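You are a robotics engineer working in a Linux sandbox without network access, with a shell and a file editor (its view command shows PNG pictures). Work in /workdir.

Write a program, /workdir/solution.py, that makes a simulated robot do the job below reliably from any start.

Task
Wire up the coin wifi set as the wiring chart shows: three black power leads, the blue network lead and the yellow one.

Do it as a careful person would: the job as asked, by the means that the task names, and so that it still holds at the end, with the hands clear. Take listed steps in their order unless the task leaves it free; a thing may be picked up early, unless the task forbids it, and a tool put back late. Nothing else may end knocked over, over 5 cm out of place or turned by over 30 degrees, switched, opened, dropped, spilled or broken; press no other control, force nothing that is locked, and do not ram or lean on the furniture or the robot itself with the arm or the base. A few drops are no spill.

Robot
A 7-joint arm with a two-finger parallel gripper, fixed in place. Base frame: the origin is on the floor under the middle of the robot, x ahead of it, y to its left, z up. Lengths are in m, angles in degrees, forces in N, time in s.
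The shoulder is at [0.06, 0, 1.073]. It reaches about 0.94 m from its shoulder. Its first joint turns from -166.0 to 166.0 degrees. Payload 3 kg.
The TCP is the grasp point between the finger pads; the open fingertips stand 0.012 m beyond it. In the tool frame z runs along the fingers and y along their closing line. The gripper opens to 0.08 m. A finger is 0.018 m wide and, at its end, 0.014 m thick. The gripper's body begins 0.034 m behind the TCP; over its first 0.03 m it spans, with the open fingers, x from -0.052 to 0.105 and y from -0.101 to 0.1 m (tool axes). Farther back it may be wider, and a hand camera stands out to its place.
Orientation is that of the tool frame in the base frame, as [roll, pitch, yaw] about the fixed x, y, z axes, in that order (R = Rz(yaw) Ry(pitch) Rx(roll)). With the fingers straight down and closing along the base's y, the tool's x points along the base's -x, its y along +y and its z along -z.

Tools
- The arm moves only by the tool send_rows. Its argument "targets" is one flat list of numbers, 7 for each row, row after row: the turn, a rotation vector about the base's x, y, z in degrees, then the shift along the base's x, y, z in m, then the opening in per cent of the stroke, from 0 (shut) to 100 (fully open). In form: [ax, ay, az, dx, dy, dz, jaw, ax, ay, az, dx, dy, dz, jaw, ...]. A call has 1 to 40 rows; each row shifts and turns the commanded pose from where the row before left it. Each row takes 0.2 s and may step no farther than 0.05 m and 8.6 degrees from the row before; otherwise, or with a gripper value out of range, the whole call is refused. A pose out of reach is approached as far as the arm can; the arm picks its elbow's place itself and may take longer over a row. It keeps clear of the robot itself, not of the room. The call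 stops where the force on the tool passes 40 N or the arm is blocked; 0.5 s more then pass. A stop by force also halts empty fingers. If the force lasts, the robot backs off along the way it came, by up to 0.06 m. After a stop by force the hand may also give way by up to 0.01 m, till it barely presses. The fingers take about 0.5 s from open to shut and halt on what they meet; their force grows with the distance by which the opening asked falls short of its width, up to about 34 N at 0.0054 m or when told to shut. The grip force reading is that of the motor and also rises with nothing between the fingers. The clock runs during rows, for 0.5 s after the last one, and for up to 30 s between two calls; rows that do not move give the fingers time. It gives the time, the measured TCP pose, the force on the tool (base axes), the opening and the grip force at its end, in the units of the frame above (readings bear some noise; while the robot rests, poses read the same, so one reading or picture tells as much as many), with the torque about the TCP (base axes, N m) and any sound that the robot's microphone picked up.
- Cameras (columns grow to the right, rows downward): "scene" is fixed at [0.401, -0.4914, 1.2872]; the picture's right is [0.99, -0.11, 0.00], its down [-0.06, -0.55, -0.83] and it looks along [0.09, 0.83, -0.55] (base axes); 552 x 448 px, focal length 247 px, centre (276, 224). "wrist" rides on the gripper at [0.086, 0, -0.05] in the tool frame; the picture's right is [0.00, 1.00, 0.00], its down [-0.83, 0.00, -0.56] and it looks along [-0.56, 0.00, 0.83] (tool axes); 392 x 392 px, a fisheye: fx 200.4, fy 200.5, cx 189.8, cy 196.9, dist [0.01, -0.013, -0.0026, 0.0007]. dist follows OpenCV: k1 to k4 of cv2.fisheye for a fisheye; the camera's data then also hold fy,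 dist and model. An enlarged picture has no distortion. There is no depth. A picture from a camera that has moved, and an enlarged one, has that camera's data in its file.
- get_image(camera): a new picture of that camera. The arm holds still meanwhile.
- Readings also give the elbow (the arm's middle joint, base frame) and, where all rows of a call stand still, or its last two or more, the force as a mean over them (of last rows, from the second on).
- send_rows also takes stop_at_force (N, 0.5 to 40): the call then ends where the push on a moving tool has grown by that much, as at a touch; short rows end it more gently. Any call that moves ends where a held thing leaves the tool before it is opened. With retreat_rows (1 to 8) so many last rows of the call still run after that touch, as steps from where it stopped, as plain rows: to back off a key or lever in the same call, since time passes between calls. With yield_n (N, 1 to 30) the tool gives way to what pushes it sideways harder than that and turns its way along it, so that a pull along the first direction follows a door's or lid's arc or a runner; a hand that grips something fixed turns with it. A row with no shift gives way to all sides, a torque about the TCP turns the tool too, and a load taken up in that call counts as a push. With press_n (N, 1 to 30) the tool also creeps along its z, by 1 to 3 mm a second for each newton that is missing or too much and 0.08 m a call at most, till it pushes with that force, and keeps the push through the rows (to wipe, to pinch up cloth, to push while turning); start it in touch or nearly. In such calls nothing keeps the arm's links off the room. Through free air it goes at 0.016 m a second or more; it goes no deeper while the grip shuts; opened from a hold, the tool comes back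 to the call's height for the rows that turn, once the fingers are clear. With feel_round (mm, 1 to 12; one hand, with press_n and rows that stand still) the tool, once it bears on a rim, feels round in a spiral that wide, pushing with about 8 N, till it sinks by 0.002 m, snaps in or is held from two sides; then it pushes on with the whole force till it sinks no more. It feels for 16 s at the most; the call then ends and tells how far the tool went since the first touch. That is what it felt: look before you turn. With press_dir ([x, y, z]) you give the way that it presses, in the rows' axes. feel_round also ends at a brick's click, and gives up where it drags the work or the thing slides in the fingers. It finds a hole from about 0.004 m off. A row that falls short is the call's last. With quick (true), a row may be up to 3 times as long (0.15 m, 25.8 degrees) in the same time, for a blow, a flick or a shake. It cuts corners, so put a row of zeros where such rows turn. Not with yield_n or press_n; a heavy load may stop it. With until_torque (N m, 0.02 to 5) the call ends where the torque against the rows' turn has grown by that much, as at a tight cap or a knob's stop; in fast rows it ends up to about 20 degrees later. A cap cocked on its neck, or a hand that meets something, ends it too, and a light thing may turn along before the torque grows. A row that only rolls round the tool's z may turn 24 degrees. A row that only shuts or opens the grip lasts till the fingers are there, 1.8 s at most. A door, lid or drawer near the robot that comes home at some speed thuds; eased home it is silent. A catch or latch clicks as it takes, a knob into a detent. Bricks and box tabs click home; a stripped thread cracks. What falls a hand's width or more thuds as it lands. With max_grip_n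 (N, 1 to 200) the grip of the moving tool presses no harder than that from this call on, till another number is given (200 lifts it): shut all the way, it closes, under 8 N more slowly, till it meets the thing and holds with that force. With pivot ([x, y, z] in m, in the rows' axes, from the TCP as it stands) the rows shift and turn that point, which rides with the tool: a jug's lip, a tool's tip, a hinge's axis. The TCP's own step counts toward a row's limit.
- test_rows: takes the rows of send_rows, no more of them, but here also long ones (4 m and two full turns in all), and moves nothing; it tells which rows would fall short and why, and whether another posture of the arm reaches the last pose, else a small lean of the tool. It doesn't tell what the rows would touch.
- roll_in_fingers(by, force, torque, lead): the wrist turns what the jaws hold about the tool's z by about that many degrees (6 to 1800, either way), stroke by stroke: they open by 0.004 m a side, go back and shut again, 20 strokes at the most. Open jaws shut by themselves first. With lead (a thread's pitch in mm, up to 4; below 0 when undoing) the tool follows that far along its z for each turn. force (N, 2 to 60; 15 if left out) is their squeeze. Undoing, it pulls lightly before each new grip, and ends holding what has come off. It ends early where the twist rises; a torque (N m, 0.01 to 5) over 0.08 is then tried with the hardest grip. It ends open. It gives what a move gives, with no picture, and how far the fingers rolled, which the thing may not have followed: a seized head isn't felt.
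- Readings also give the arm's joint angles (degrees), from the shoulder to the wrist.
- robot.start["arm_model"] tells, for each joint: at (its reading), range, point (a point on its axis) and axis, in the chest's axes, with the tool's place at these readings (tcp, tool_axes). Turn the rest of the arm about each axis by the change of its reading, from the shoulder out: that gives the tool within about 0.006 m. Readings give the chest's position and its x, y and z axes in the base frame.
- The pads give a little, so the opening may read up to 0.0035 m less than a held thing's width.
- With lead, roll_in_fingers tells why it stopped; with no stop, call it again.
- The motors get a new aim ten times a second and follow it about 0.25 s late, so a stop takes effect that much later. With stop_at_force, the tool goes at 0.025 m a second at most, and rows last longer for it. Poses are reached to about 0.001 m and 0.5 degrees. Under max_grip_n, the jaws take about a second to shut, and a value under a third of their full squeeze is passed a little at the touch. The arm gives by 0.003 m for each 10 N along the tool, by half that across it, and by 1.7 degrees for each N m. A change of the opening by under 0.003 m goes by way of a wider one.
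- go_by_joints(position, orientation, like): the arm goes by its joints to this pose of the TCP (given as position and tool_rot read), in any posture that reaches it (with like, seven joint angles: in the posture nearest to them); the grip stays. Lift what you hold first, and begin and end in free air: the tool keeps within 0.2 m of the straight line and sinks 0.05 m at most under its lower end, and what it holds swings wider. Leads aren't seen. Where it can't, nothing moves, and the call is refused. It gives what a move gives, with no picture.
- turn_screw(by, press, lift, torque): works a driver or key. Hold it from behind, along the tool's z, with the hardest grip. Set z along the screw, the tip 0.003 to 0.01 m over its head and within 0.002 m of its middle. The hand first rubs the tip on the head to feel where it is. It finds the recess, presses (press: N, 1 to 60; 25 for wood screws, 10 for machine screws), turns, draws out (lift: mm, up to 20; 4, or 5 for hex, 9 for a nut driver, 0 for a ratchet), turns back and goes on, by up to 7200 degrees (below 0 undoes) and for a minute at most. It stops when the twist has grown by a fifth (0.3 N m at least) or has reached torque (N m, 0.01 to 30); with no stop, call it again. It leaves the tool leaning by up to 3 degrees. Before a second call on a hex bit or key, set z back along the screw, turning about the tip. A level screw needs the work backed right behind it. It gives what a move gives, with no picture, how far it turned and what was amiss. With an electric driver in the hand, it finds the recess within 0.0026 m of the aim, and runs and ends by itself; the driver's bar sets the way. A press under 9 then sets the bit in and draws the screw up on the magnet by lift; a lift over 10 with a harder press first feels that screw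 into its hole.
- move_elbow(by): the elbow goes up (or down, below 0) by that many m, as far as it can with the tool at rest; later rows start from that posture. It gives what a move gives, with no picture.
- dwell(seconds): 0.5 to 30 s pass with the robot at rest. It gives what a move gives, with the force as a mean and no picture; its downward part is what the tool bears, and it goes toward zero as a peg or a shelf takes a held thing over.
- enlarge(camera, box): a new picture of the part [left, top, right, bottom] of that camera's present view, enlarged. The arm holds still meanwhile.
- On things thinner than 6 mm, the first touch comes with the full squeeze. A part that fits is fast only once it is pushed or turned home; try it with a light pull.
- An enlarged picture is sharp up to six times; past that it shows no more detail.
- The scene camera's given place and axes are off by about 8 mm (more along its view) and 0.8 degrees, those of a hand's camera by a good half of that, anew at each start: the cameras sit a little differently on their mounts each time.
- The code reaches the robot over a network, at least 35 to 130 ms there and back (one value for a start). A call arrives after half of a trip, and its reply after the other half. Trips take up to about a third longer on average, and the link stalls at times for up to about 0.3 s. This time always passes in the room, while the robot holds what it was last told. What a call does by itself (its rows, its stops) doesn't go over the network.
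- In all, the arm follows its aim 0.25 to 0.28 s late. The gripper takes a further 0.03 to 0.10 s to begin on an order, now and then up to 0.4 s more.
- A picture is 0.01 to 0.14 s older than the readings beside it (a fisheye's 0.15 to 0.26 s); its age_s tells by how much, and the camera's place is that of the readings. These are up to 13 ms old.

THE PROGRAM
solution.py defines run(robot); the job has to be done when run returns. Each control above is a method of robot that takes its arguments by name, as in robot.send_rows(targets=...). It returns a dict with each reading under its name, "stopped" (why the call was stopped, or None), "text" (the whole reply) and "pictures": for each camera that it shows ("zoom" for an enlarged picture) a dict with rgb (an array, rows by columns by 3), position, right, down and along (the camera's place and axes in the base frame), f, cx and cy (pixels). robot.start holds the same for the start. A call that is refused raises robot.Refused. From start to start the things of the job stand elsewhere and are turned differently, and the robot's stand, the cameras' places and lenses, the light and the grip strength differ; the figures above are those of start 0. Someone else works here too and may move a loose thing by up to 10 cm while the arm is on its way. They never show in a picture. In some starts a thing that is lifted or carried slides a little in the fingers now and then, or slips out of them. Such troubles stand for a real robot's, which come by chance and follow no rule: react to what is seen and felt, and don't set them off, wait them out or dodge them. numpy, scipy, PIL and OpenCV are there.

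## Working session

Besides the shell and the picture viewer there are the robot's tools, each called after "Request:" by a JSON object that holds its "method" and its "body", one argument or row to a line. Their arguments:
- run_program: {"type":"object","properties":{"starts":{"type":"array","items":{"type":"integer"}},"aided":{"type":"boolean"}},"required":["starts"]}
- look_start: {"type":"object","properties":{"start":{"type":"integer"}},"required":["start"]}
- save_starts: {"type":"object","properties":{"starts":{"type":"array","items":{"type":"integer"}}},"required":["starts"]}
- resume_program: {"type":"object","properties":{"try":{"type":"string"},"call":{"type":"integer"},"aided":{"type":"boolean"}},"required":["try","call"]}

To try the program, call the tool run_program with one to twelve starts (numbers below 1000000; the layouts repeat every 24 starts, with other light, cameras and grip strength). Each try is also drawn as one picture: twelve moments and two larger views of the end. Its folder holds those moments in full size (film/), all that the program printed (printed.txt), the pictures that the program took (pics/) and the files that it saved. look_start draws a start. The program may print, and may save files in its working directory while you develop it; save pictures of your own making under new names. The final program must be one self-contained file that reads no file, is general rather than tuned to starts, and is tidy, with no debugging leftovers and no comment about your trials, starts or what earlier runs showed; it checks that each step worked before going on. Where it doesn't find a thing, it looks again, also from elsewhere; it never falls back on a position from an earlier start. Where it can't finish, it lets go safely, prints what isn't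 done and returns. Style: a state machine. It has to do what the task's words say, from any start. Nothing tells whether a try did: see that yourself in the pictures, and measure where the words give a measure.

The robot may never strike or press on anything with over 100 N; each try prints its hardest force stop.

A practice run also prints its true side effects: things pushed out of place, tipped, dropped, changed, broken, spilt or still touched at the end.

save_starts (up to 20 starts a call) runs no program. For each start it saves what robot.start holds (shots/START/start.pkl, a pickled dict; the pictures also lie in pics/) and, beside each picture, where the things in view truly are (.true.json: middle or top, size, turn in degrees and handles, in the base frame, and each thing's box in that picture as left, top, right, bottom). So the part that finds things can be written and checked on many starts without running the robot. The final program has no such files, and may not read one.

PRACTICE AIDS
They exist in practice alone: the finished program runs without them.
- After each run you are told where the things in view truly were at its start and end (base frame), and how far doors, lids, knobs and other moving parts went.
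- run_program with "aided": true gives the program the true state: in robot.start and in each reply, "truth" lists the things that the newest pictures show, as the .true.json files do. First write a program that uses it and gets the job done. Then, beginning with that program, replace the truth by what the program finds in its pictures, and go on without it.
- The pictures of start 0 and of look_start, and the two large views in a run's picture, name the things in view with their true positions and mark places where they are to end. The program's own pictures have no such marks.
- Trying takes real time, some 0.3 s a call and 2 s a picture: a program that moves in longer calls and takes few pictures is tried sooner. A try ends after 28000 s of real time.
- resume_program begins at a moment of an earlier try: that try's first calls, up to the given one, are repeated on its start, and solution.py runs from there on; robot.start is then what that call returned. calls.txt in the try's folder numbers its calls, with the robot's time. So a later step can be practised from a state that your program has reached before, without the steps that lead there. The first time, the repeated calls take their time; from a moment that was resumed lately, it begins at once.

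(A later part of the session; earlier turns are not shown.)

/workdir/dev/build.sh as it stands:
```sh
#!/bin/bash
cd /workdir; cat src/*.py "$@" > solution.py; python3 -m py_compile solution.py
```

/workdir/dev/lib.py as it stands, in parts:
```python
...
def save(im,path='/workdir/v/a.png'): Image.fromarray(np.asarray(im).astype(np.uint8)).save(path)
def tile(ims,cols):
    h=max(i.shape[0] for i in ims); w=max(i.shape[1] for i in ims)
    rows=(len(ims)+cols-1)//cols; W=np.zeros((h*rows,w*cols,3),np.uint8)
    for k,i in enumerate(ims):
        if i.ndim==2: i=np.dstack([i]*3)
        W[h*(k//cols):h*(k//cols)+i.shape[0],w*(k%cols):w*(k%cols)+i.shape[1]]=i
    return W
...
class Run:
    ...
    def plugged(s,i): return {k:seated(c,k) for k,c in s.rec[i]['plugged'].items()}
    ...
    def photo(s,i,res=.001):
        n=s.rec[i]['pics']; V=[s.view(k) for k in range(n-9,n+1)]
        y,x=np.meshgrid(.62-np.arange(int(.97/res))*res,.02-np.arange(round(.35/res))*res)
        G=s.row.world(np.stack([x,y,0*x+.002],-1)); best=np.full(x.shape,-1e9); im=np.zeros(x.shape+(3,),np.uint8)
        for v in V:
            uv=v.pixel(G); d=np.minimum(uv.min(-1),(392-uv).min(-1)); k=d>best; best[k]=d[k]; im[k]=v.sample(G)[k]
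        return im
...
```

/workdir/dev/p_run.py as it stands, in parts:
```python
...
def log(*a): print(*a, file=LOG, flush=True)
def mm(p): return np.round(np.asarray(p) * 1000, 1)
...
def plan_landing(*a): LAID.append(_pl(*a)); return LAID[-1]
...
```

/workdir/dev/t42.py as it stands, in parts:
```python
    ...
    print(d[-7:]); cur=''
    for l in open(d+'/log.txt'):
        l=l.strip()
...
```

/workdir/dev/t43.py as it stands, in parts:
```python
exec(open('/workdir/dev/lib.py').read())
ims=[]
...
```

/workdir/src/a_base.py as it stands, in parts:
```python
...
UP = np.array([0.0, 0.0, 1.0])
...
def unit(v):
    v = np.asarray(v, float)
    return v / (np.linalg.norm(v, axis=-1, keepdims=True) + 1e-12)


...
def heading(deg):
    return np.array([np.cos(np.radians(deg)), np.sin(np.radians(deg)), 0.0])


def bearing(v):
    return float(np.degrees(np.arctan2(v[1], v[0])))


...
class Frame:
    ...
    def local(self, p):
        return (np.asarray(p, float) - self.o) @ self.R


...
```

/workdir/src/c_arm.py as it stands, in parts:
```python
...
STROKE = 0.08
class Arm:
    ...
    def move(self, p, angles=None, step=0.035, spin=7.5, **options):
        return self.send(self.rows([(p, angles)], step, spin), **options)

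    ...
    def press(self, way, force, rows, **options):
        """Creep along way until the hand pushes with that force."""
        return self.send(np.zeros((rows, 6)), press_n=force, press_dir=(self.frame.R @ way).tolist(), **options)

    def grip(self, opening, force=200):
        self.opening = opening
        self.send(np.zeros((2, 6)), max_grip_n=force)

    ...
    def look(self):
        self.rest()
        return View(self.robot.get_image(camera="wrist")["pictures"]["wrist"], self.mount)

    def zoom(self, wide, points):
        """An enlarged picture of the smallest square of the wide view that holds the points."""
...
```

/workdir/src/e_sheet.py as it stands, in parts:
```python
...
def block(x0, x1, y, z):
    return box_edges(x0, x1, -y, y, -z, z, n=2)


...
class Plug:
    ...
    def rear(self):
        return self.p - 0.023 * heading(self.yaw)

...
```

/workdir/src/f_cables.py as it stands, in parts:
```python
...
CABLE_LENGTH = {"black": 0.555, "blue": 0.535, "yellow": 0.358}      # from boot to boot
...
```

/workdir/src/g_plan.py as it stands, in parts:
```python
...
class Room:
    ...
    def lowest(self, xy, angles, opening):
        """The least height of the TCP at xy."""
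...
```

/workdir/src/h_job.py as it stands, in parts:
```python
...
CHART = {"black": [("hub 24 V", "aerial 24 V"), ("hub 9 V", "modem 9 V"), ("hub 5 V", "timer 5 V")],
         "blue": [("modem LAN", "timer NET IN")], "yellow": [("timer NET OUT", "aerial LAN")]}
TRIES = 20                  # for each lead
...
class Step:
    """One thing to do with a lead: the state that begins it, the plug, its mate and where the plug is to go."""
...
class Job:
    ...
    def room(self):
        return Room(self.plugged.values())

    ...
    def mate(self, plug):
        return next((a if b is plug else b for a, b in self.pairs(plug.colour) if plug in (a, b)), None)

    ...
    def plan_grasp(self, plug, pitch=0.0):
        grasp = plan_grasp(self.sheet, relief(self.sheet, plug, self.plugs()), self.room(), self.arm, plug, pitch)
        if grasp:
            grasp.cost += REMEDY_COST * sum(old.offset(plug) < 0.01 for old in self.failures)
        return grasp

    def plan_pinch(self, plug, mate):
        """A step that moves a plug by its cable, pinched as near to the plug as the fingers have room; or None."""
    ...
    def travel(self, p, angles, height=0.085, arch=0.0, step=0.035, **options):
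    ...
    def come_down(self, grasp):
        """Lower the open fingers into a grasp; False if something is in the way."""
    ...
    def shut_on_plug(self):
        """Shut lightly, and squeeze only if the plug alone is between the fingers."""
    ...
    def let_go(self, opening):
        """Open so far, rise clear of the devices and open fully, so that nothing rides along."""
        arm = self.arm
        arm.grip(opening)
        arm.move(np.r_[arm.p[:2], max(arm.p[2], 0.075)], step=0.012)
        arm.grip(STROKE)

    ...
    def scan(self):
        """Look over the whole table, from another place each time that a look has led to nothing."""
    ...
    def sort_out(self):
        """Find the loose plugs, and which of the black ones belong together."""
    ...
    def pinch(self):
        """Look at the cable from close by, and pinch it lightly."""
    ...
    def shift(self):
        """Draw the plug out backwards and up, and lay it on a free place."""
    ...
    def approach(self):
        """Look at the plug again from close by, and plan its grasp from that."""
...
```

View /workdir/v/a.png

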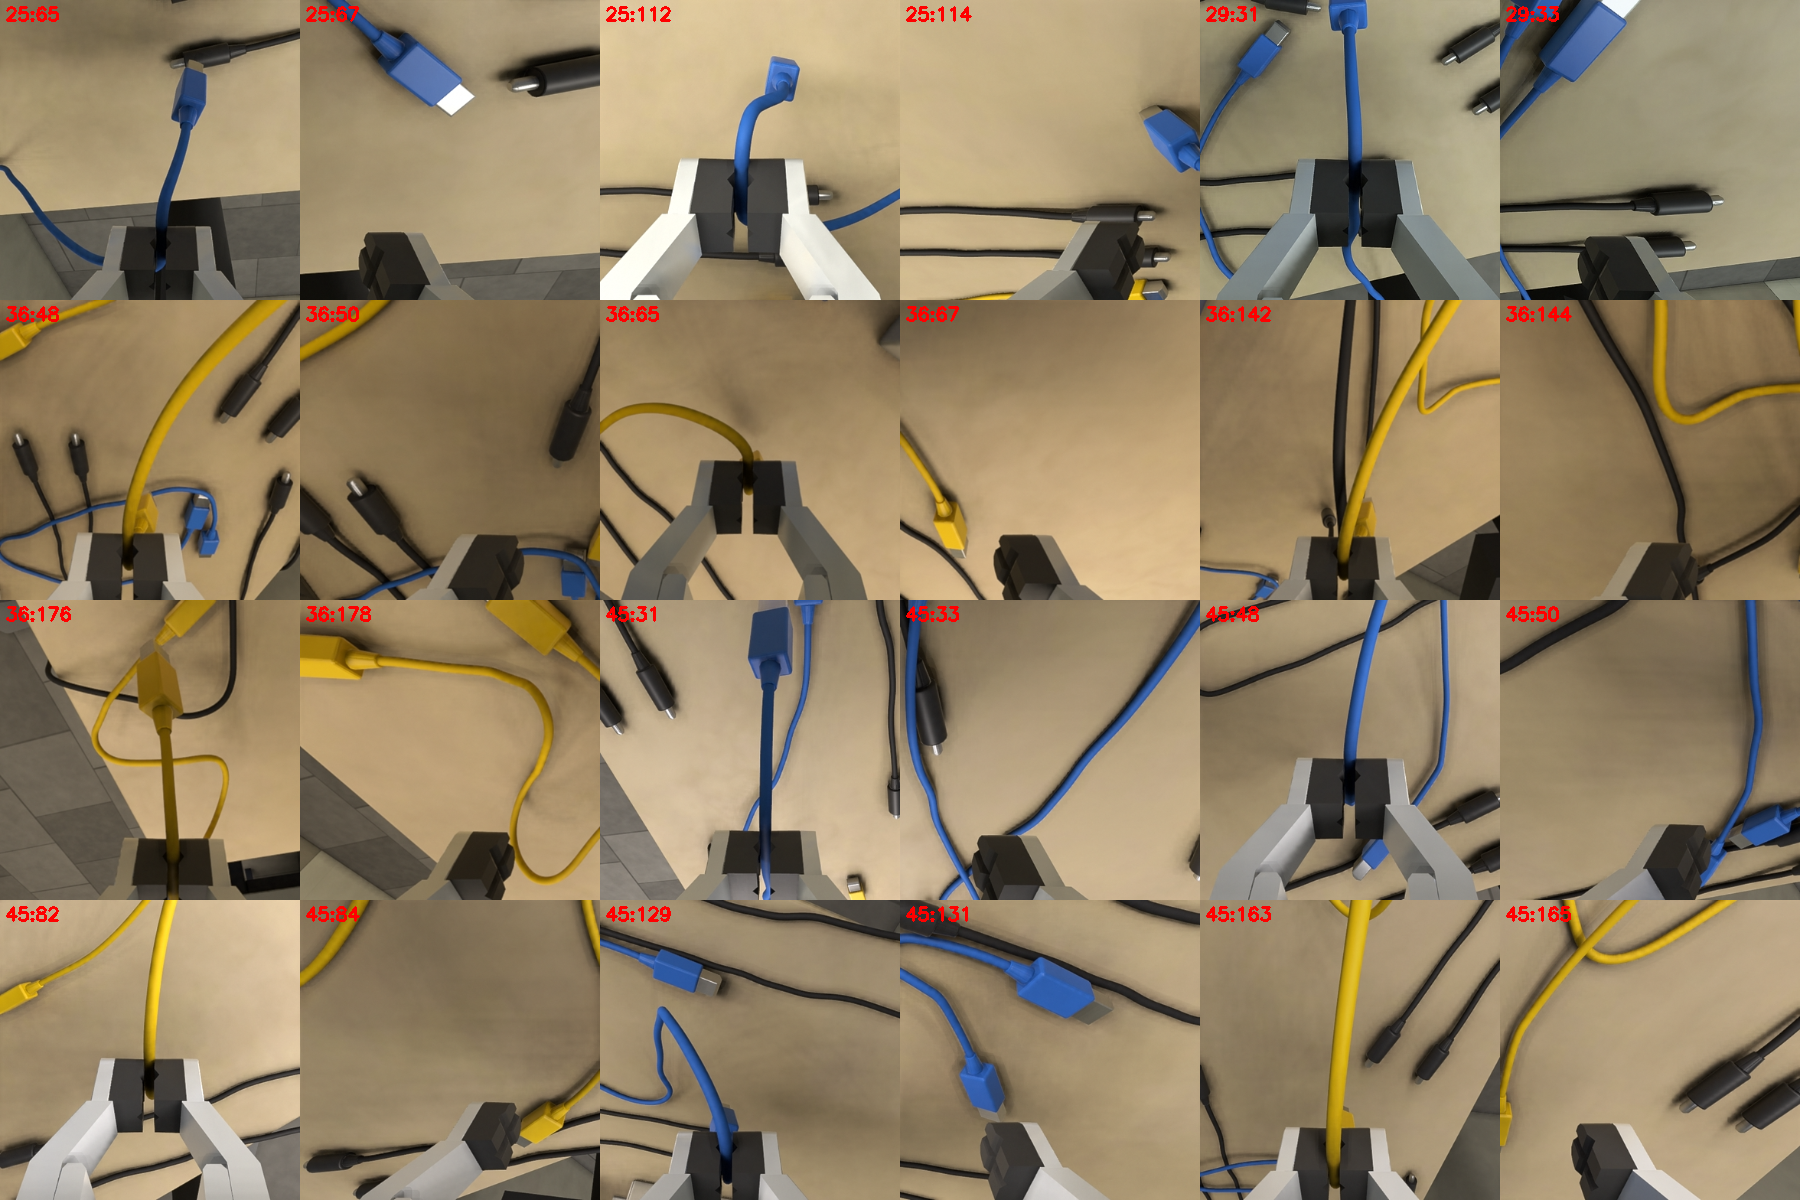

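```bash
cd /workdir; cat > dev/t44.py <<'E'
exec(open('/workdir/dev/lib.py').read())
import re
ims=[]
for name in sys.argv[1:]:
    r=Run(name); log=open(r.dir+'/log.txt').read()
    calls=[x['call'] for x in r.rec]
    S=[(int(m[1]),eval(m[2])[0]) for m in re.finditer(r'^(\d+) \S+ sort_out.* SIDE (\[\[.*?\]\])',log,re.M)]
    keep=[]
    for c,p in S:
        if not keep or np.linalg.norm(np.subtract(p,keep[-1][1]))>15: keep.append((c,p))
    for c,p in keep[:2]+keep[3:][-1:]:
        im=r.photo(calls.index(c),.001); u=int(620-p[1]); v=int(20-p[0]); im=im.copy(); cv2.circle(im,(u,v),32,(255,0,0),1)
        u0=int(np.clip(u-250,0,470)); im=im[:,u0:u0+500].copy(); cv2.putText(im,f'{name[:3]}_{name[-2:]} {c}',(5,20),0,.6,(255,0,0),2); ims.append(im)
save(tile(ims,4))
E
python3 dev/t44.py 026_start42 026_start37 026_start35 026_start39 026_start32 025_start26 025_start28 025_start32 022_start37 022_start35
```

```text
(no output)
```

View /workdir/v/a.png

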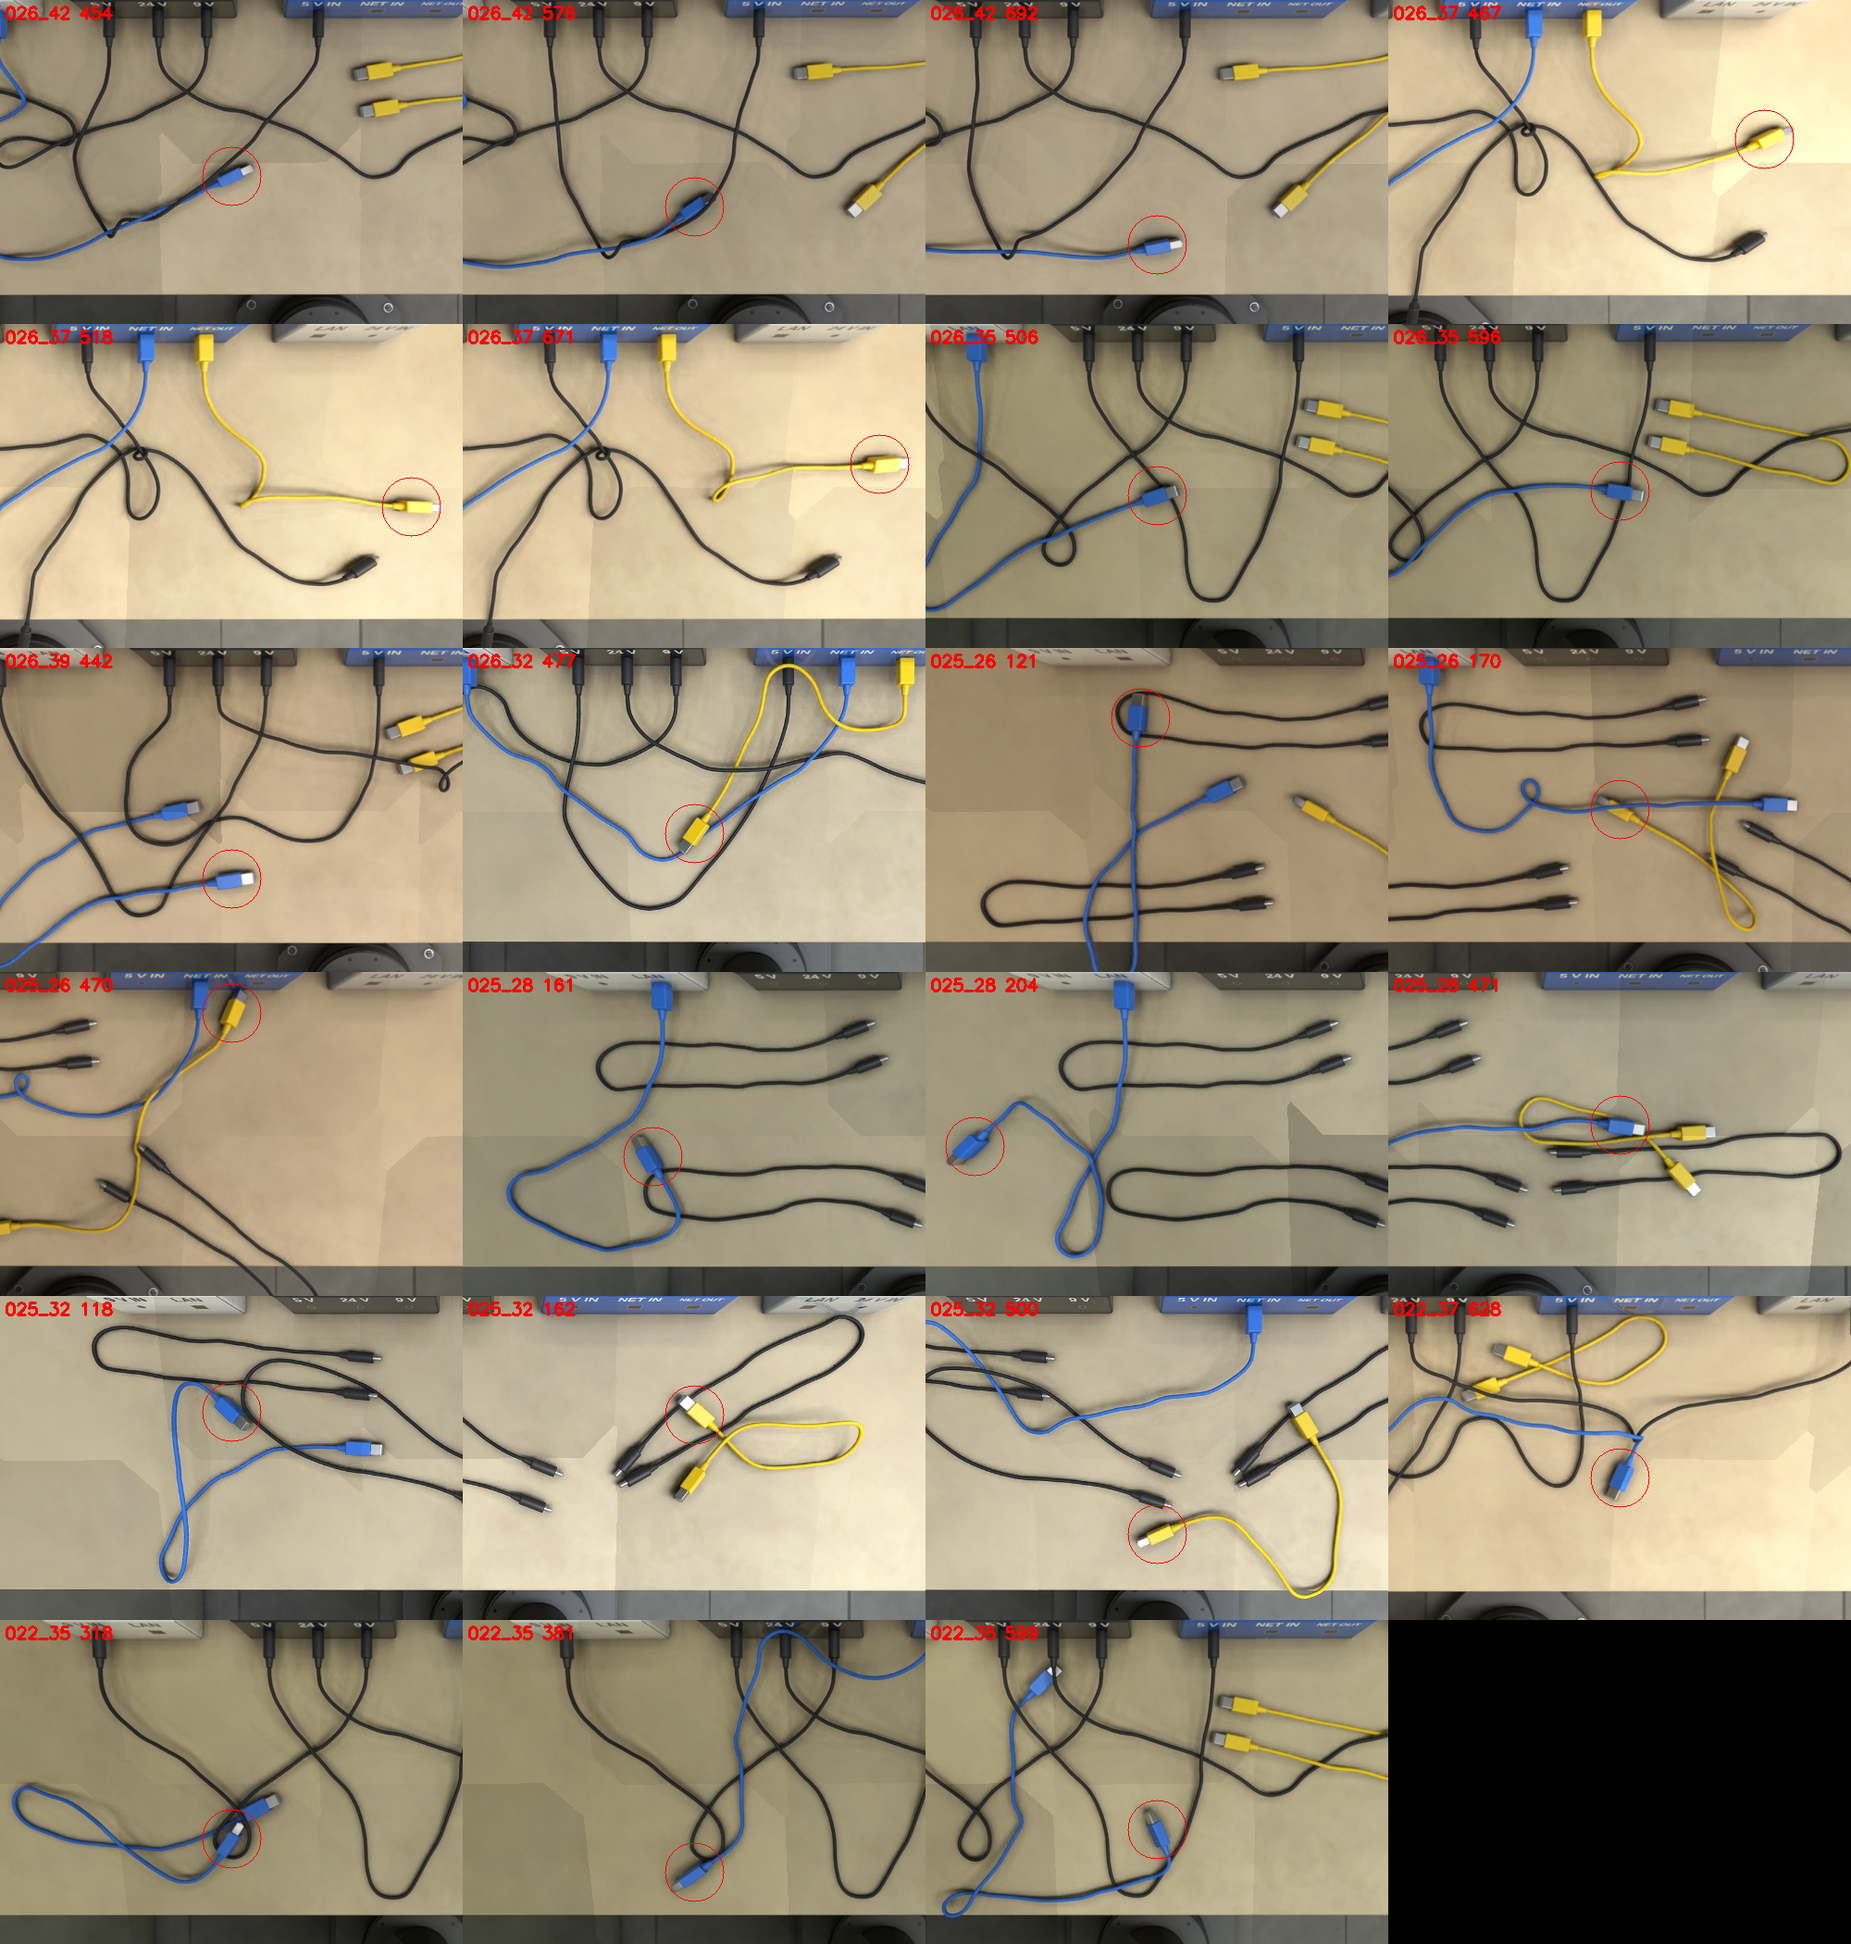

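```bash
cd /workdir; cp -r src old/src_f; cat dev/ed.py; cat > dev/p_x15.py <<'E'

def truth_of(job, colour, p, tag, zoom=True):
    arm = job.arm; w = arm.look(); f = arm.frame
    T = [t for t in arm.robot.truth if 'plug' in t['name'] and colour in t['name']]
    if zoom: arm.zoom(w, np.array(p) + block(-.04, .04, .04, 0))
    if not T: log('TRUTH', tag, 'none'); return None
    t = min(T, key=lambda t: np.linalg.norm(f.local(t['centre']) - p))
    log('TRUTH', tag, 'pic', arm.robot.pics, mm(f.local(t['centre'])), 'tilt', t['tilt'], 'ext', round(1000 * (t['foot_top_z'][1] - t['foot_top_z'][0])))
    return f.local(t['centre'])
def fetch(job, colour):
    arm = job.arm; job.scan(); job.sort_out()
    for plug in (p for p in job.loose if p.colour == colour):
        g = job.plan_grasp(plug)
        if not g:
            step = job.plan_pinch(plug, job.mate(plug))
            if step:
                job.step = step
                if job.pinch() == job.shift: job.shift(); log('SHIFTED')
            continue
        job.step = Step(0, None, plug, job.mate(plug), g)
        if job.approach() != job.take: continue
        if job.come_down(job.step.grasp) and job.shut_on_plug():
            log('FETCHED', colour, arm.gap, 'score', round(plug.score, 2), 'BACK' * job.step.grasp.backwards, 'pic', arm.robot.pics)
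            arm.move(np.r_[arm.p[:2], 0.035], step=0.006)
            return plug
        job.let_go(0.024)

def curl(job, plug):
    arm, step, L = job.arm, job.step, CABLE_LENGTH[plug.colour]
    anchor = step.mate.rear()[:2] - [0.01, 0]
    laid = job.plan_landing(step, plug, anchor, 0.72 * L)
    yaw, u = laid.yaw, heading(laid.yaw)
    top = np.r_[anchor, 0.7 * L] + 0.3 * L * u
    top[0] = min(top[0], -0.13)
    ok = job.travel(np.r_[top[:2], 0.14], (yaw + 180 * step.grasp.backwards, 0, 0), step=0.02)
    s = -1 if step.grasp.backwards else 1
    a = np.array([arm.angles[0], -55 * s, 0])
    ok = ok and arm.move(top - 0.05 * UP, a, step=0.02) and arm.move(top, a, step=0.005, stop_at_force=2.5)
    a = np.array([a[0], -45 * s, 15])
    arm.move(np.r_[laid.p[:2], 0.05 + 0.03 * (s < 0)], a, step=0.015)
    arm.move(np.r_[laid.p[:2], 0.031 + 0.03 * (s < 0)], a, step=0.002, stop_at_force=2)
    job.let_go(0.03); log('CURLED')

def turn_over(job, plug, last_roll, taut):
    arm, step, L = job.arm, job.step, CABLE_LENGTH[plug.colour] + 0.02
    anchor = step.mate.rear()
    side = 1 if anchor[1] < 0.12 else -1
    far = np.array([-0.19, anchor[1] + side * np.sqrt(L ** 2 - 0.155 ** 2 - 0.1 ** 2), 0.125])
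    u = unit((far - anchor) * [1, 1, 0]); lean = -side * (-1 if step.grasp.backwards else 1)
    ok = job.travel(far - 0.12 * u, (bearing(u) + 180 * step.grasp.backwards, 0, 0), 0.125, step=0.02, stop_at_force=6)
    yaw = arm.angles[0]
    ok = ok and arm.move(arm.p, (yaw, 0, 80 * lean))
    log('ROLLED', ok, mm(arm.p), arm.angles, arm.reply['joint angles'])
    ok = ok and arm.move(far - 0.05 * u, step=0.005, stop_at_force=3)
    if ok and taut:
        arm.press(u, taut, 35); log('TAUT', mm(far), mm(arm.p), arm.angles, arm.force, arm.reply['joint angles'])
    a = np.array([yaw, 0, np.clip(arm.angles[2], -last_roll, last_roll)])
    p = arm.p - 0.025 * u; p[2] = job.room().lowest(p, a, 0.02) - 0.003
    arm.move(p, a, step=0.008, stop_at_force=5)
    log('LOW', mm(arm.p), arm.angles)
    truth_of(job, plug.colour, arm.p, 'held')
    arm.grip(arm.gap + 0.006)
    arm.move(arm.p + 0.075 * u, step=0.006, stop_at_force=5)
    arm.grip(0.05)
    arm.move(arm.p + 0.04 * UP, (yaw, 0, 0))
    arm.grip(STROKE); log('TURNED', last_roll, taut)
def resume(job):
    arm = job.arm; state = job.find_devices
    while state != job.choose: state = state()
    log('SURVEYED', arm.frame.o.tolist(), arm.frame.yaw, arm.mount.tolist())
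    k = int(arm.reply['clock'] * 10 + abs(arm.reply['contact_force'][0]) * 10)
    for colour in ('yellow', 'blue'):
        for w in job.tries: job.tries[w] = 0 if w in CHART[colour] else TRIES
        state = job.scan
        while state and state != job.finish and not any(p.colour == colour for p in job.plugged.values()): state = state()
        for n in range(8):
            plug = fetch(job, colour)
            if not plug: continue
            if job.step.mate not in job.plugged.values(): break
            if job.step.askew: k += 1; turn_over(job, plug, (75, 50)[k % 2], 2.5)
            else: curl(job, plug)
    job.scan(); job.sort_out()
    return job.finish
E
dev/build.sh dev/p_run.py dev/p_x15.py
```

```text
def sub(path, *pairs):
    s=open(path).read()
    for a,b in pairs:
        assert s.count(a)==1, (s.count(a), a)
        s=s.replace(a,b)
    open(path,'w').write(s)
def between(path, a, b, new):
    s=open(path).read(); i=s.index(a); j=s.index(b,i+1) if b else len(s)
    open(path,'w').write(s[:i]+new+s[j:])
```

Request:
{"method": "run_program", "body": {
  "starts": [25,28,30,32,38,44,45,47],
  "aided": true
}}

```text
start 25: the program ran to its end; ended at 795 s after 625 calls; force stops 0; side effects: none; picture: runs/030_start25/film.png
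truly, at the start (base frame, m): power lead middle [0.255, 0.695, 0.743]; power plug middle [0.364, 0.576, 0.746], turned -130.0 degrees; power plug middle [0.39, 0.606, 0.746], turned -130.0 degrees; power lead middle [0.581, 0.304, 0.742]; power plug middle [0.443, 0.389, 0.746], turned 51.0 degrees; power plug middle [0.468, 0.42, 0.746], turned 51.0 degrees; power lead middle [0.149, 0.658, 0.742]; power plug middle [0.257, 0.538, 0.746], turned -131.0 degrees; power plug middle [0.283, 0.569, 0.746], turned -131.0 degrees; blue network lead middle [0.33, 0.607, 0.742]; blue network plug middle [0.44, 0.493, 0.746], turned -129.0 degrees; blue network plug middle [0.465, 0.524, 0.746], turned -129.0 degrees; yellow network lead middle [0.611, 0.403, 0.743]; yellow network plug middle [0.505, 0.444, 0.746], turned 59.0 degrees; yellow network plug middle [0.526, 0.478, 0.746], turned 59.0 degrees
truly, at the end (base frame, m): power lead middle [0.281, 0.72, 0.754]; power plug middle [0.368, 0.584, 0.746], turned 29.0 degrees; power plug middle [0.406, 0.628, 0.746], turned 57.0 degrees; power lead middle [0.579, 0.305, 0.742]; power plug middle [0.442, 0.394, 0.746], turned 50.0 degrees; power plug middle [0.468, 0.42, 0.746], turned 49.0 degrees; power lead middle [0.149, 0.657, 0.742]; power plug middle [0.257, 0.538, 0.746], turned -131.0 degrees; power plug middle [0.283, 0.564, 0.746], turned -129.0 degrees; blue network lead middle [0.361, 0.594, 0.77]; blue network plug middle [0.475, 0.452, 0.749], turned -57.0 degrees; blue network plug middle [0.298, 0.758, 0.766], turned -45.0 degrees; yellow network lead middle [0.465, 0.462, 0.766]; yellow network plug middle [0.617, 0.441, 0.766], turned -45.0 degrees; yellow network plug middle [0.401, 0.563, 0.75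], turned -43.0 degrees
Not done: the black lead from hub 24 V to aerial 24 V.
Not done: the black lead from hub 9 V to modem 9 V.
Not done: the black lead from hub 5 V to timer 5 V.
Not done: the blue lead from modem LAN to timer NET IN.
Not done: the yellow lead from timer NET OUT to aerial LAN.
plugged 2 tries [20, 20, 20, 1, 20]

start 28: the program ran to its end; ended at 774 s after 613 calls; force stops 0; side effects: none; picture: runs/030_start28/film.png
truly, at the start (base frame, m): power lead middle [0.282, 0.608, 0.742]; power plug middle [0.398, 0.492, 0.746], turned -114.0 degrees; power plug middle [0.415, 0.529, 0.746], turned -114.0 degrees; power lead middle [0.526, 0.224, 0.742]; power plug middle [0.39, 0.312, 0.746], turned 50.0 degrees; power plug middle [0.416, 0.343, 0.746], turned 50.0 degrees; power lead middle [0.222, 0.477, 0.742]; power plug middle [0.307, 0.349, 0.746], turned -155.0 degrees; power plug middle [0.343, 0.366, 0.746], turned -155.0 degrees; blue network lead middle [0.156, 0.645, 0.742]; blue network plug middle [0.259, 0.524, 0.746], turned -132.0 degrees; blue network plug middle [0.286, 0.554, 0.746], turned -132.0 degrees; yellow network lead middle [0.576, 0.347, 0.743]; yellow network plug middle [0.471, 0.391, 0.746], turned 57.0 degrees; yellow network plug middle [0.493, 0.424, 0.746], turned 57.0 degrees
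truly, at the end (base frame, m): power lead middle [0.282, 0.608, 0.742]; power plug middle [0.398, 0.492, 0.746], turned -114.0 degrees; power plug middle [0.415, 0.529, 0.746], turned -114.0 degrees; power lead middle [0.523, 0.221, 0.742]; power plug middle [0.39, 0.312, 0.746], turned 50.0 degrees; power plug middle [0.407, 0.33, 0.746], turned 51.0 degrees; power lead middle [0.222, 0.477, 0.742]; power plug middle [0.307, 0.35, 0.746], turned -153.0 degrees; power plug middle [0.344, 0.367, 0.746], turned -155.0 degrees; blue network lead middle [0.357, 0.466, 0.76]; blue network plug middle [0.502, 0.326, 0.75], turned -138.0 degrees; blue network plug middle [0.299, 0.687, 0.766], turned -42.0 degrees; yellow network lead middle [0.471, 0.366, 0.756]; yellow network plug middle [0.617, 0.37, 0.766], turned -47.0 degrees; yellow network plug middle [0.372, 0.481, 0.747], turned 59.0 degrees
Not done: the black lead from hub 24 V to aerial 24 V.
Not done: the black lead from hub 9 V to modem 9 V.
Not done: the black lead from hub 5 V to timer 5 V.
Not done: the blue lead from modem LAN to timer NET IN.
Not done: the yellow lead from timer NET OUT to aerial LAN.
plugged 2 tries [20, 20, 20, 1, 20]

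start 30: the program ran to its end; ended at 1007 s after 725 calls; force stops 0; side effects: none; picture: runs/030_start30/film.png
truly, at the start (base frame, m): power lead middle [0.329, 0.663, 0.742]; power plug middle [0.409, 0.533, 0.746], turned -157.0 degrees; power plug middle [0.446, 0.548, 0.746], turned -157.0 degrees; power lead middle [0.653, 0.274, 0.742]; power plug middle [0.526, 0.373, 0.746], turned 45.0 degrees; power plug middle [0.554, 0.401, 0.746], turned 45.0 degrees; power lead middle [0.218, 0.54, 0.742]; power plug middle [0.309, 0.414, 0.746], turned -149.0 degrees; power plug middle [0.344, 0.435, 0.746], turned -149.0 degrees; blue network lead middle [0.205, 0.664, 0.742]; blue network plug middle [0.288, 0.528, 0.746], turned -141.0 degrees; blue network plug middle [0.319, 0.553, 0.746], turned -141.0 degrees; yellow network lead middle [0.602, 0.407, 0.743]; yellow network plug middle [0.508, 0.472, 0.746], turned 45.0 degrees; yellow network plug middle [0.536, 0.5, 0.746], turned 45.0 degrees
truly, at the end (base frame, m): power lead middle [0.331, 0.665, 0.742]; power plug middle [0.432, 0.551, 0.746], turned -144.0 degrees; power plug middle [0.449, 0.55, 0.746], turned -154.0 degrees; power lead middle [0.655, 0.272, 0.742]; power plug middle [0.534, 0.375, 0.746], turned 42.0 degrees; power plug middle [0.554, 0.401, 0.746], turned 45.0 degrees; power lead middle [0.208, 0.534, 0.742]; power plug middle [0.301, 0.413, 0.746], turned -128.0 degrees; power plug middle [0.343, 0.436, 0.746], turned -150.0 degrees; blue network lead middle [0.316, 0.536, 0.75]; blue network plug middle [0.501, 0.394, 0.757], turned 178.0 degrees; blue network plug middle [0.299, 0.759, 0.766], turned -45.0 degrees; yellow network lead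 middle [0.505, 0.397, 0.75]; yellow network plug middle [0.617, 0.441, 0.766], turned -45.0 degrees; yellow network plug middle [0.449, 0.509, 0.746], turned 33.0 degrees
Not done: the black lead from hub 24 V to aerial 24 V.
Not done: the black lead from hub 9 V to modem 9 V.
Not done: the black lead from hub 5 V to timer 5 V.
Not done: the blue lead from modem LAN to timer NET IN.
Not done: the yellow lead from timer NET OUT to aerial LAN.
plugged 2 tries [20, 20, 20, 1, 20]

start 32: the program ran to its end; ended at 863 s after 670 calls; force stops 0; side effects: none; picture: runs/030_start32/film.png
truly, at the start (base frame, m): power lead middle [0.56, 0.326, 0.742]; power plug middle [0.523, 0.169, 0.746], turned 174.0 degrees; power plug middle [0.563, 0.165, 0.746], turned 174.0 degrees; power lead middle [0.53, -0.206, 0.742]; power plug middle [0.436, -0.074, 0.746], turned 30.0 degrees; power plug middle [0.459, -0.062, 0.746], turned 29.0 degrees; power lead middle [0.488, 0.179, 0.745]; power plug middle [0.407, 0.042, 0.746], turned 158.0 degrees; power plug middle [0.445, 0.027, 0.746], turned 158.0 degrees; blue network lead middle [0.399, 0.317, 0.742]; blue network plug middle [0.418, 0.16, 0.746], turned -166.0 degrees; blue network plug middle [0.457, 0.169, 0.746], turned -166.0 degrees; yellow network lead middle [0.539, -0.079, 0.743]; yellow network plug middle [0.513, 0.031, 0.746], turned 4.0 degrees; yellow network plug middle [0.553, 0.035, 0.746], turned 3.0 degrees
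truly, at the end (base frame, m): power lead middle [0.56, 0.326, 0.742]; power plug middle [0.517, 0.17, 0.746], turned 170.0 degrees; power plug middle [0.563, 0.165, 0.746], turned 174.0 degrees; power lead middle [0.528, -0.206, 0.742]; power plug middle [0.445, -0.069, 0.746], turned 20.0 degrees; power plug middle [0.458, -0.062, 0.746], turned 32.0 degrees; power lead middle [0.49, 0.2, 0.744]; power plug middle [0.429, 0.082, 0.746], turned 173.0 degrees; power plug middle [0.445, 0.027, 0.746], turned 157.0 degrees; blue network lead middle [0.441, 0.154, 0.75]; blue network plug middle [0.467, -0.09, 0.755], turned -174.0 degrees; blue network plug middle [0.598, 0.325, 0.766], turned -90.0 degrees; yellow network lead middle [0.494, -0.063, 0.759]; yellow network plug middle [0.598, -0.125, 0.766], turned -90.0 degrees; yellow network plug middle [0.52, 0.052, 0.748], turned 21.0 degrees
Not done: the black lead from hub 24 V to aerial 24 V.
Not done: the black lead from hub 9 V to modem 9 V.
Not done: the black lead from hub 5 V to timer 5 V.
Not done: the blue lead from modem LAN to timer NET IN.
Not done: the yellow lead from timer NET OUT to aerial LAN.
plugged 2 tries [20, 20, 20, 1, 20]

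start 38: the program ran to its end; ended at 801 s after 633 calls; force stops 0; side effects: none; picture: runs/030_start38/film.png
truly, at the start (base frame, m): power lead middle [0.348, 0.641, 0.743]; power plug middle [0.445, 0.512, 0.746], turned -137.0 degrees; power plug middle [0.476, 0.54, 0.746], turned -135.0 degrees; power lead middle [0.451, 0.277, 0.742]; power plug middle [0.336, 0.391, 0.746], turned 38.0 degrees; power plug middle [0.368, 0.415, 0.746], turned 38.0 degrees; power lead middle [0.116, 0.638, 0.742]; power plug middle [0.204, 0.502, 0.746], turned -140.0 degrees; power plug middle [0.235, 0.528, 0.746], turned -140.0 degrees; blue network lead middle [0.296, 0.653, 0.744]; blue network plug middle [0.318, 0.499, 0.746], turned -163.0 degrees; blue network plug middle [0.362, 0.505, 0.746], turned -159.0 degrees; yellow network lead middle [0.625, 0.395, 0.743]; yellow network plug middle [0.523, 0.445, 0.746], turned 53.0 degrees; yellow network plug middle [0.547, 0.477, 0.746], turned 53.0 degrees
truly, at the end (base frame, m): power lead middle [0.325, 0.563, 0.745]; power plug middle [0.471, 0.527, 0.746], turned 64.0 degrees; power plug middle [0.489, 0.568, 0.746], turned 93.0 degrees; power lead middle [0.451, 0.277, 0.742]; power plug middle [0.336, 0.391, 0.746], turned 38.0 degrees; power plug middle [0.368, 0.415, 0.746], turned 38.0 degrees; power lead middle [0.116, 0.637, 0.742]; power plug middle [0.204, 0.502, 0.746], turned -140.0 degrees; power plug middle [0.229, 0.523, 0.746], turned -142.0 degrees; blue network lead middle [0.289, 0.601, 0.755]; blue network plug middle [0.299, 0.759, 0.766], turned -45.0 degrees; blue network plug middle [0.256, 0.525, 0.751], turned -127.0 degrees; yellow network lead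 middle [0.473, 0.433, 0.755]; yellow network plug middle [0.617, 0.441, 0.766], turned -47.0 degrees; yellow network plug middle [0.382, 0.546, 0.748], turned 78.0 degrees
Not done: the black lead from hub 24 V to aerial 24 V.
Not done: the black lead from hub 9 V to modem 9 V.
Not done: the black lead from hub 5 V to timer 5 V.
Not done: the blue lead from modem LAN to timer NET IN.
Not done: the yellow lead from timer NET OUT to aerial LAN.
plugged 2 tries [20, 20, 20, 1, 20]

start 44: the program ran to its end; ended at 815 s after 631 calls; force stops 0; side effects: none; picture: runs/030_start44/film.png
truly, at the start (base frame, m): power lead middle [0.179, 0.665, 0.742]; power plug middle [0.271, 0.539, 0.746], turned -149.0 degrees; power plug middle [0.306, 0.56, 0.746], turned -149.0 degrees; power lead middle [0.408, 0.215, 0.742]; power plug middle [0.331, 0.357, 0.746], turned 21.0 degrees; power plug middle [0.368, 0.372, 0.746], turned 21.0 degrees; power lead middle [0.123, 0.508, 0.742]; power plug middle [0.214, 0.393, 0.746], turned -160.0 degrees; power plug middle [0.252, 0.407, 0.746], turned -160.0 degrees; blue network lead middle [0.114, 0.646, 0.742]; blue network plug middle [0.173, 0.51, 0.746], turned -168.0 degrees; blue network plug middle [0.213, 0.518, 0.746], turned -168.0 degrees; yellow network lead middle [0.444, 0.417, 0.743]; yellow network plug middle [0.336, 0.453, 0.746], turned 61.0 degrees; yellow network plug middle [0.355, 0.488, 0.746], turned 61.0 degrees
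truly, at the end (base frame, m): power lead middle [0.18, 0.668, 0.742]; power plug middle [0.27, 0.544, 0.746], turned -151.0 degrees; power plug middle [0.315, 0.57, 0.746], turned -146.0 degrees; power lead middle [0.407, 0.215, 0.742]; power plug middle [0.326, 0.356, 0.746], turned 22.0 degrees; power plug middle [0.371, 0.372, 0.746], turned 21.0 degrees; power lead middle [0.123, 0.508, 0.742]; power plug middle [0.214, 0.393, 0.746], turned -160.0 degrees; power plug middle [0.252, 0.408, 0.746], turned -157.0 degrees; blue network lead middle [0.216, 0.513, 0.757]; blue network plug middle [0.193, 0.723, 0.766], turned -44.0 degrees; yellow network lead middle [0.372, 0.374, 0.755]; yellow network plug middle [0.511, 0.405, 0.766], turned -45.0 degrees; yellow network plug middle [0.277, 0.473, 0.747], turned 74.0 degrees
Not done: the black lead from hub 24 V to aerial 24 V.
Not done: the black lead from hub 9 V to modem 9 V.
Not done: the black lead from hub 5 V to timer 5 V.
Not done: the blue lead from modem LAN to timer NET IN.
Not done: the yellow lead from timer NET OUT to aerial LAN.
plugged 2 tries [20, 20, 20, 1, 20]

start 45: the program ran to its end; ended at 919 s after 701 calls; force stops 0; side effects: none; picture: runs/030_start45/film.png
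truly, at the start (base frame, m): power lead middle [0.272, 0.558, 0.742]; power plug middle [0.381, 0.438, 0.746], turned -130.0 degrees; power plug middle [0.407, 0.469, 0.746], turned -130.0 degrees; power lead middle [0.394, 0.156, 0.742]; power plug middle [0.299, 0.287, 0.746], turned 29.0 degrees; power plug middle [0.334, 0.306, 0.746], turned 29.0 degrees; power lead middle [0.047, 0.498, 0.742]; power plug middle [0.163, 0.384, 0.746], turned -127.0 degrees; power plug middle [0.187, 0.417, 0.746], turned -127.0 degrees; blue network lead middle [0.152, 0.598, 0.742]; blue network plug middle [0.23, 0.461, 0.746], turned -143.0 degrees; blue network plug middle [0.262, 0.485, 0.746], turned -143.0 degrees; yellow network lead middle [0.531, 0.236, 0.743]; yellow network plug middle [0.429, 0.287, 0.746], turned 53.0 degrees; yellow network plug middle [0.453, 0.319, 0.746], turned 53.0 degrees
truly, at the end (base frame, m): power lead middle [0.274, 0.559, 0.742]; power plug middle [0.387, 0.446, 0.746], turned -129.0 degrees; power plug middle [0.407, 0.469, 0.746], turned -130.0 degrees; power lead middle [0.394, 0.156, 0.742]; power plug middle [0.299, 0.287, 0.746], turned 29.0 degrees; power plug middle [0.334, 0.306, 0.746], turned 29.0 degrees; power lead middle [0.046, 0.495, 0.742]; power plug middle [0.163, 0.385, 0.746], turned -124.0 degrees; power plug middle [0.187, 0.416, 0.746], turned -128.0 degrees; blue network lead middle [0.325, 0.472, 0.749]; blue network plug middle [0.459, 0.297, 0.75], turned -104.0 degrees; blue network plug middle [0.264, 0.653, 0.766], turned -45.0 degrees; yellow network lead middle [0.461, 0.287, 0.749]; yellow network plug middle [0.402, 0.403, 0.75], turned 59.0 degrees; yellow network plug middle [0.582,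 0.334, 0.766], turned -46.0 degrees
Not done: the black lead from hub 24 V to aerial 24 V.
Not done: the black lead from hub 9 V to modem 9 V.
Not done: the black lead from hub 5 V to timer 5 V.
Not done: the blue lead from modem LAN to timer NET IN.
Not done: the yellow lead from timer NET OUT to aerial LAN.
plugged 2 tries [20, 20, 20, 1, 20]

start 47: the program ran to its end; ended at 851 s after 664 calls; force stops 0; side effects: none; picture: runs/030_start47/film.png
truly, at the start (base frame, m): power lead middle [0.358, 0.589, 0.742]; power plug middle [0.492, 0.495, 0.746], turned -100.0 degrees; power plug middle [0.499, 0.534, 0.746], turned -100.0 degrees; power lead middle [0.48, 0.216, 0.741]; power plug middle [0.435, 0.371, 0.746], turned 9.0 degrees; power plug middle [0.474, 0.377, 0.746], turned 9.0 degrees; power lead middle [0.178, 0.503, 0.742]; power plug middle [0.297, 0.394, 0.746], turned -125.0 degrees; power plug middle [0.32, 0.427, 0.746], turned -125.0 degrees; blue network lead middle [0.146, 0.64, 0.742]; blue network plug middle [0.275, 0.548, 0.746], turned -118.0 degrees; blue network plug middle [0.294, 0.584, 0.746], turned -118.0 degrees; yellow network lead middle [0.525, 0.452, 0.743]; yellow network plug middle [0.412, 0.45, 0.746], turned 81.0 degrees; yellow network plug middle [0.418, 0.489, 0.746], turned 81.0 degrees
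truly, at the end (base frame, m): power lead middle [0.358, 0.589, 0.742]; power plug middle [0.492, 0.495, 0.746], turned -101.0 degrees; power plug middle [0.499, 0.534, 0.746], turned -100.0 degrees; power lead middle [0.48, 0.216, 0.741]; power plug middle [0.437, 0.371, 0.746], turned 10.0 degrees; power plug middle [0.474, 0.377, 0.746], turned 9.0 degrees; power lead middle [0.176, 0.502, 0.742]; power plug middle [0.294, 0.391, 0.746], turned -123.0 degrees; power plug middle [0.32, 0.427, 0.746], turned -125.0 degrees; blue network lead middle [0.286, 0.511, 0.749]; blue network plug middle [0.413, 0.338, 0.75], turned 169.0 degrees; blue network plug middle [0.334, 0.724, 0.766], turned -45.0 degrees; yellow network lead middle [0.531, 0.417, 0.77]; yellow network plug middle [0.652, 0.406, 0.766], turned -46.0 degrees; yellow network plug middle [0.433, 0.476, 0.749], turned 144.0 degrees
Not done: the black lead from hub 24 V to aerial 24 V.
Not done: the black lead from hub 9 V to modem 9 V.
Not done: the black lead from hub 5 V to timer 5 V.
Not done: the blue lead from modem LAN to timer NET IN.
Not done: the yellow lead from timer NET OUT to aerial LAN.
plugged 2 tries [20, 20, 20, 1, 20]
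```

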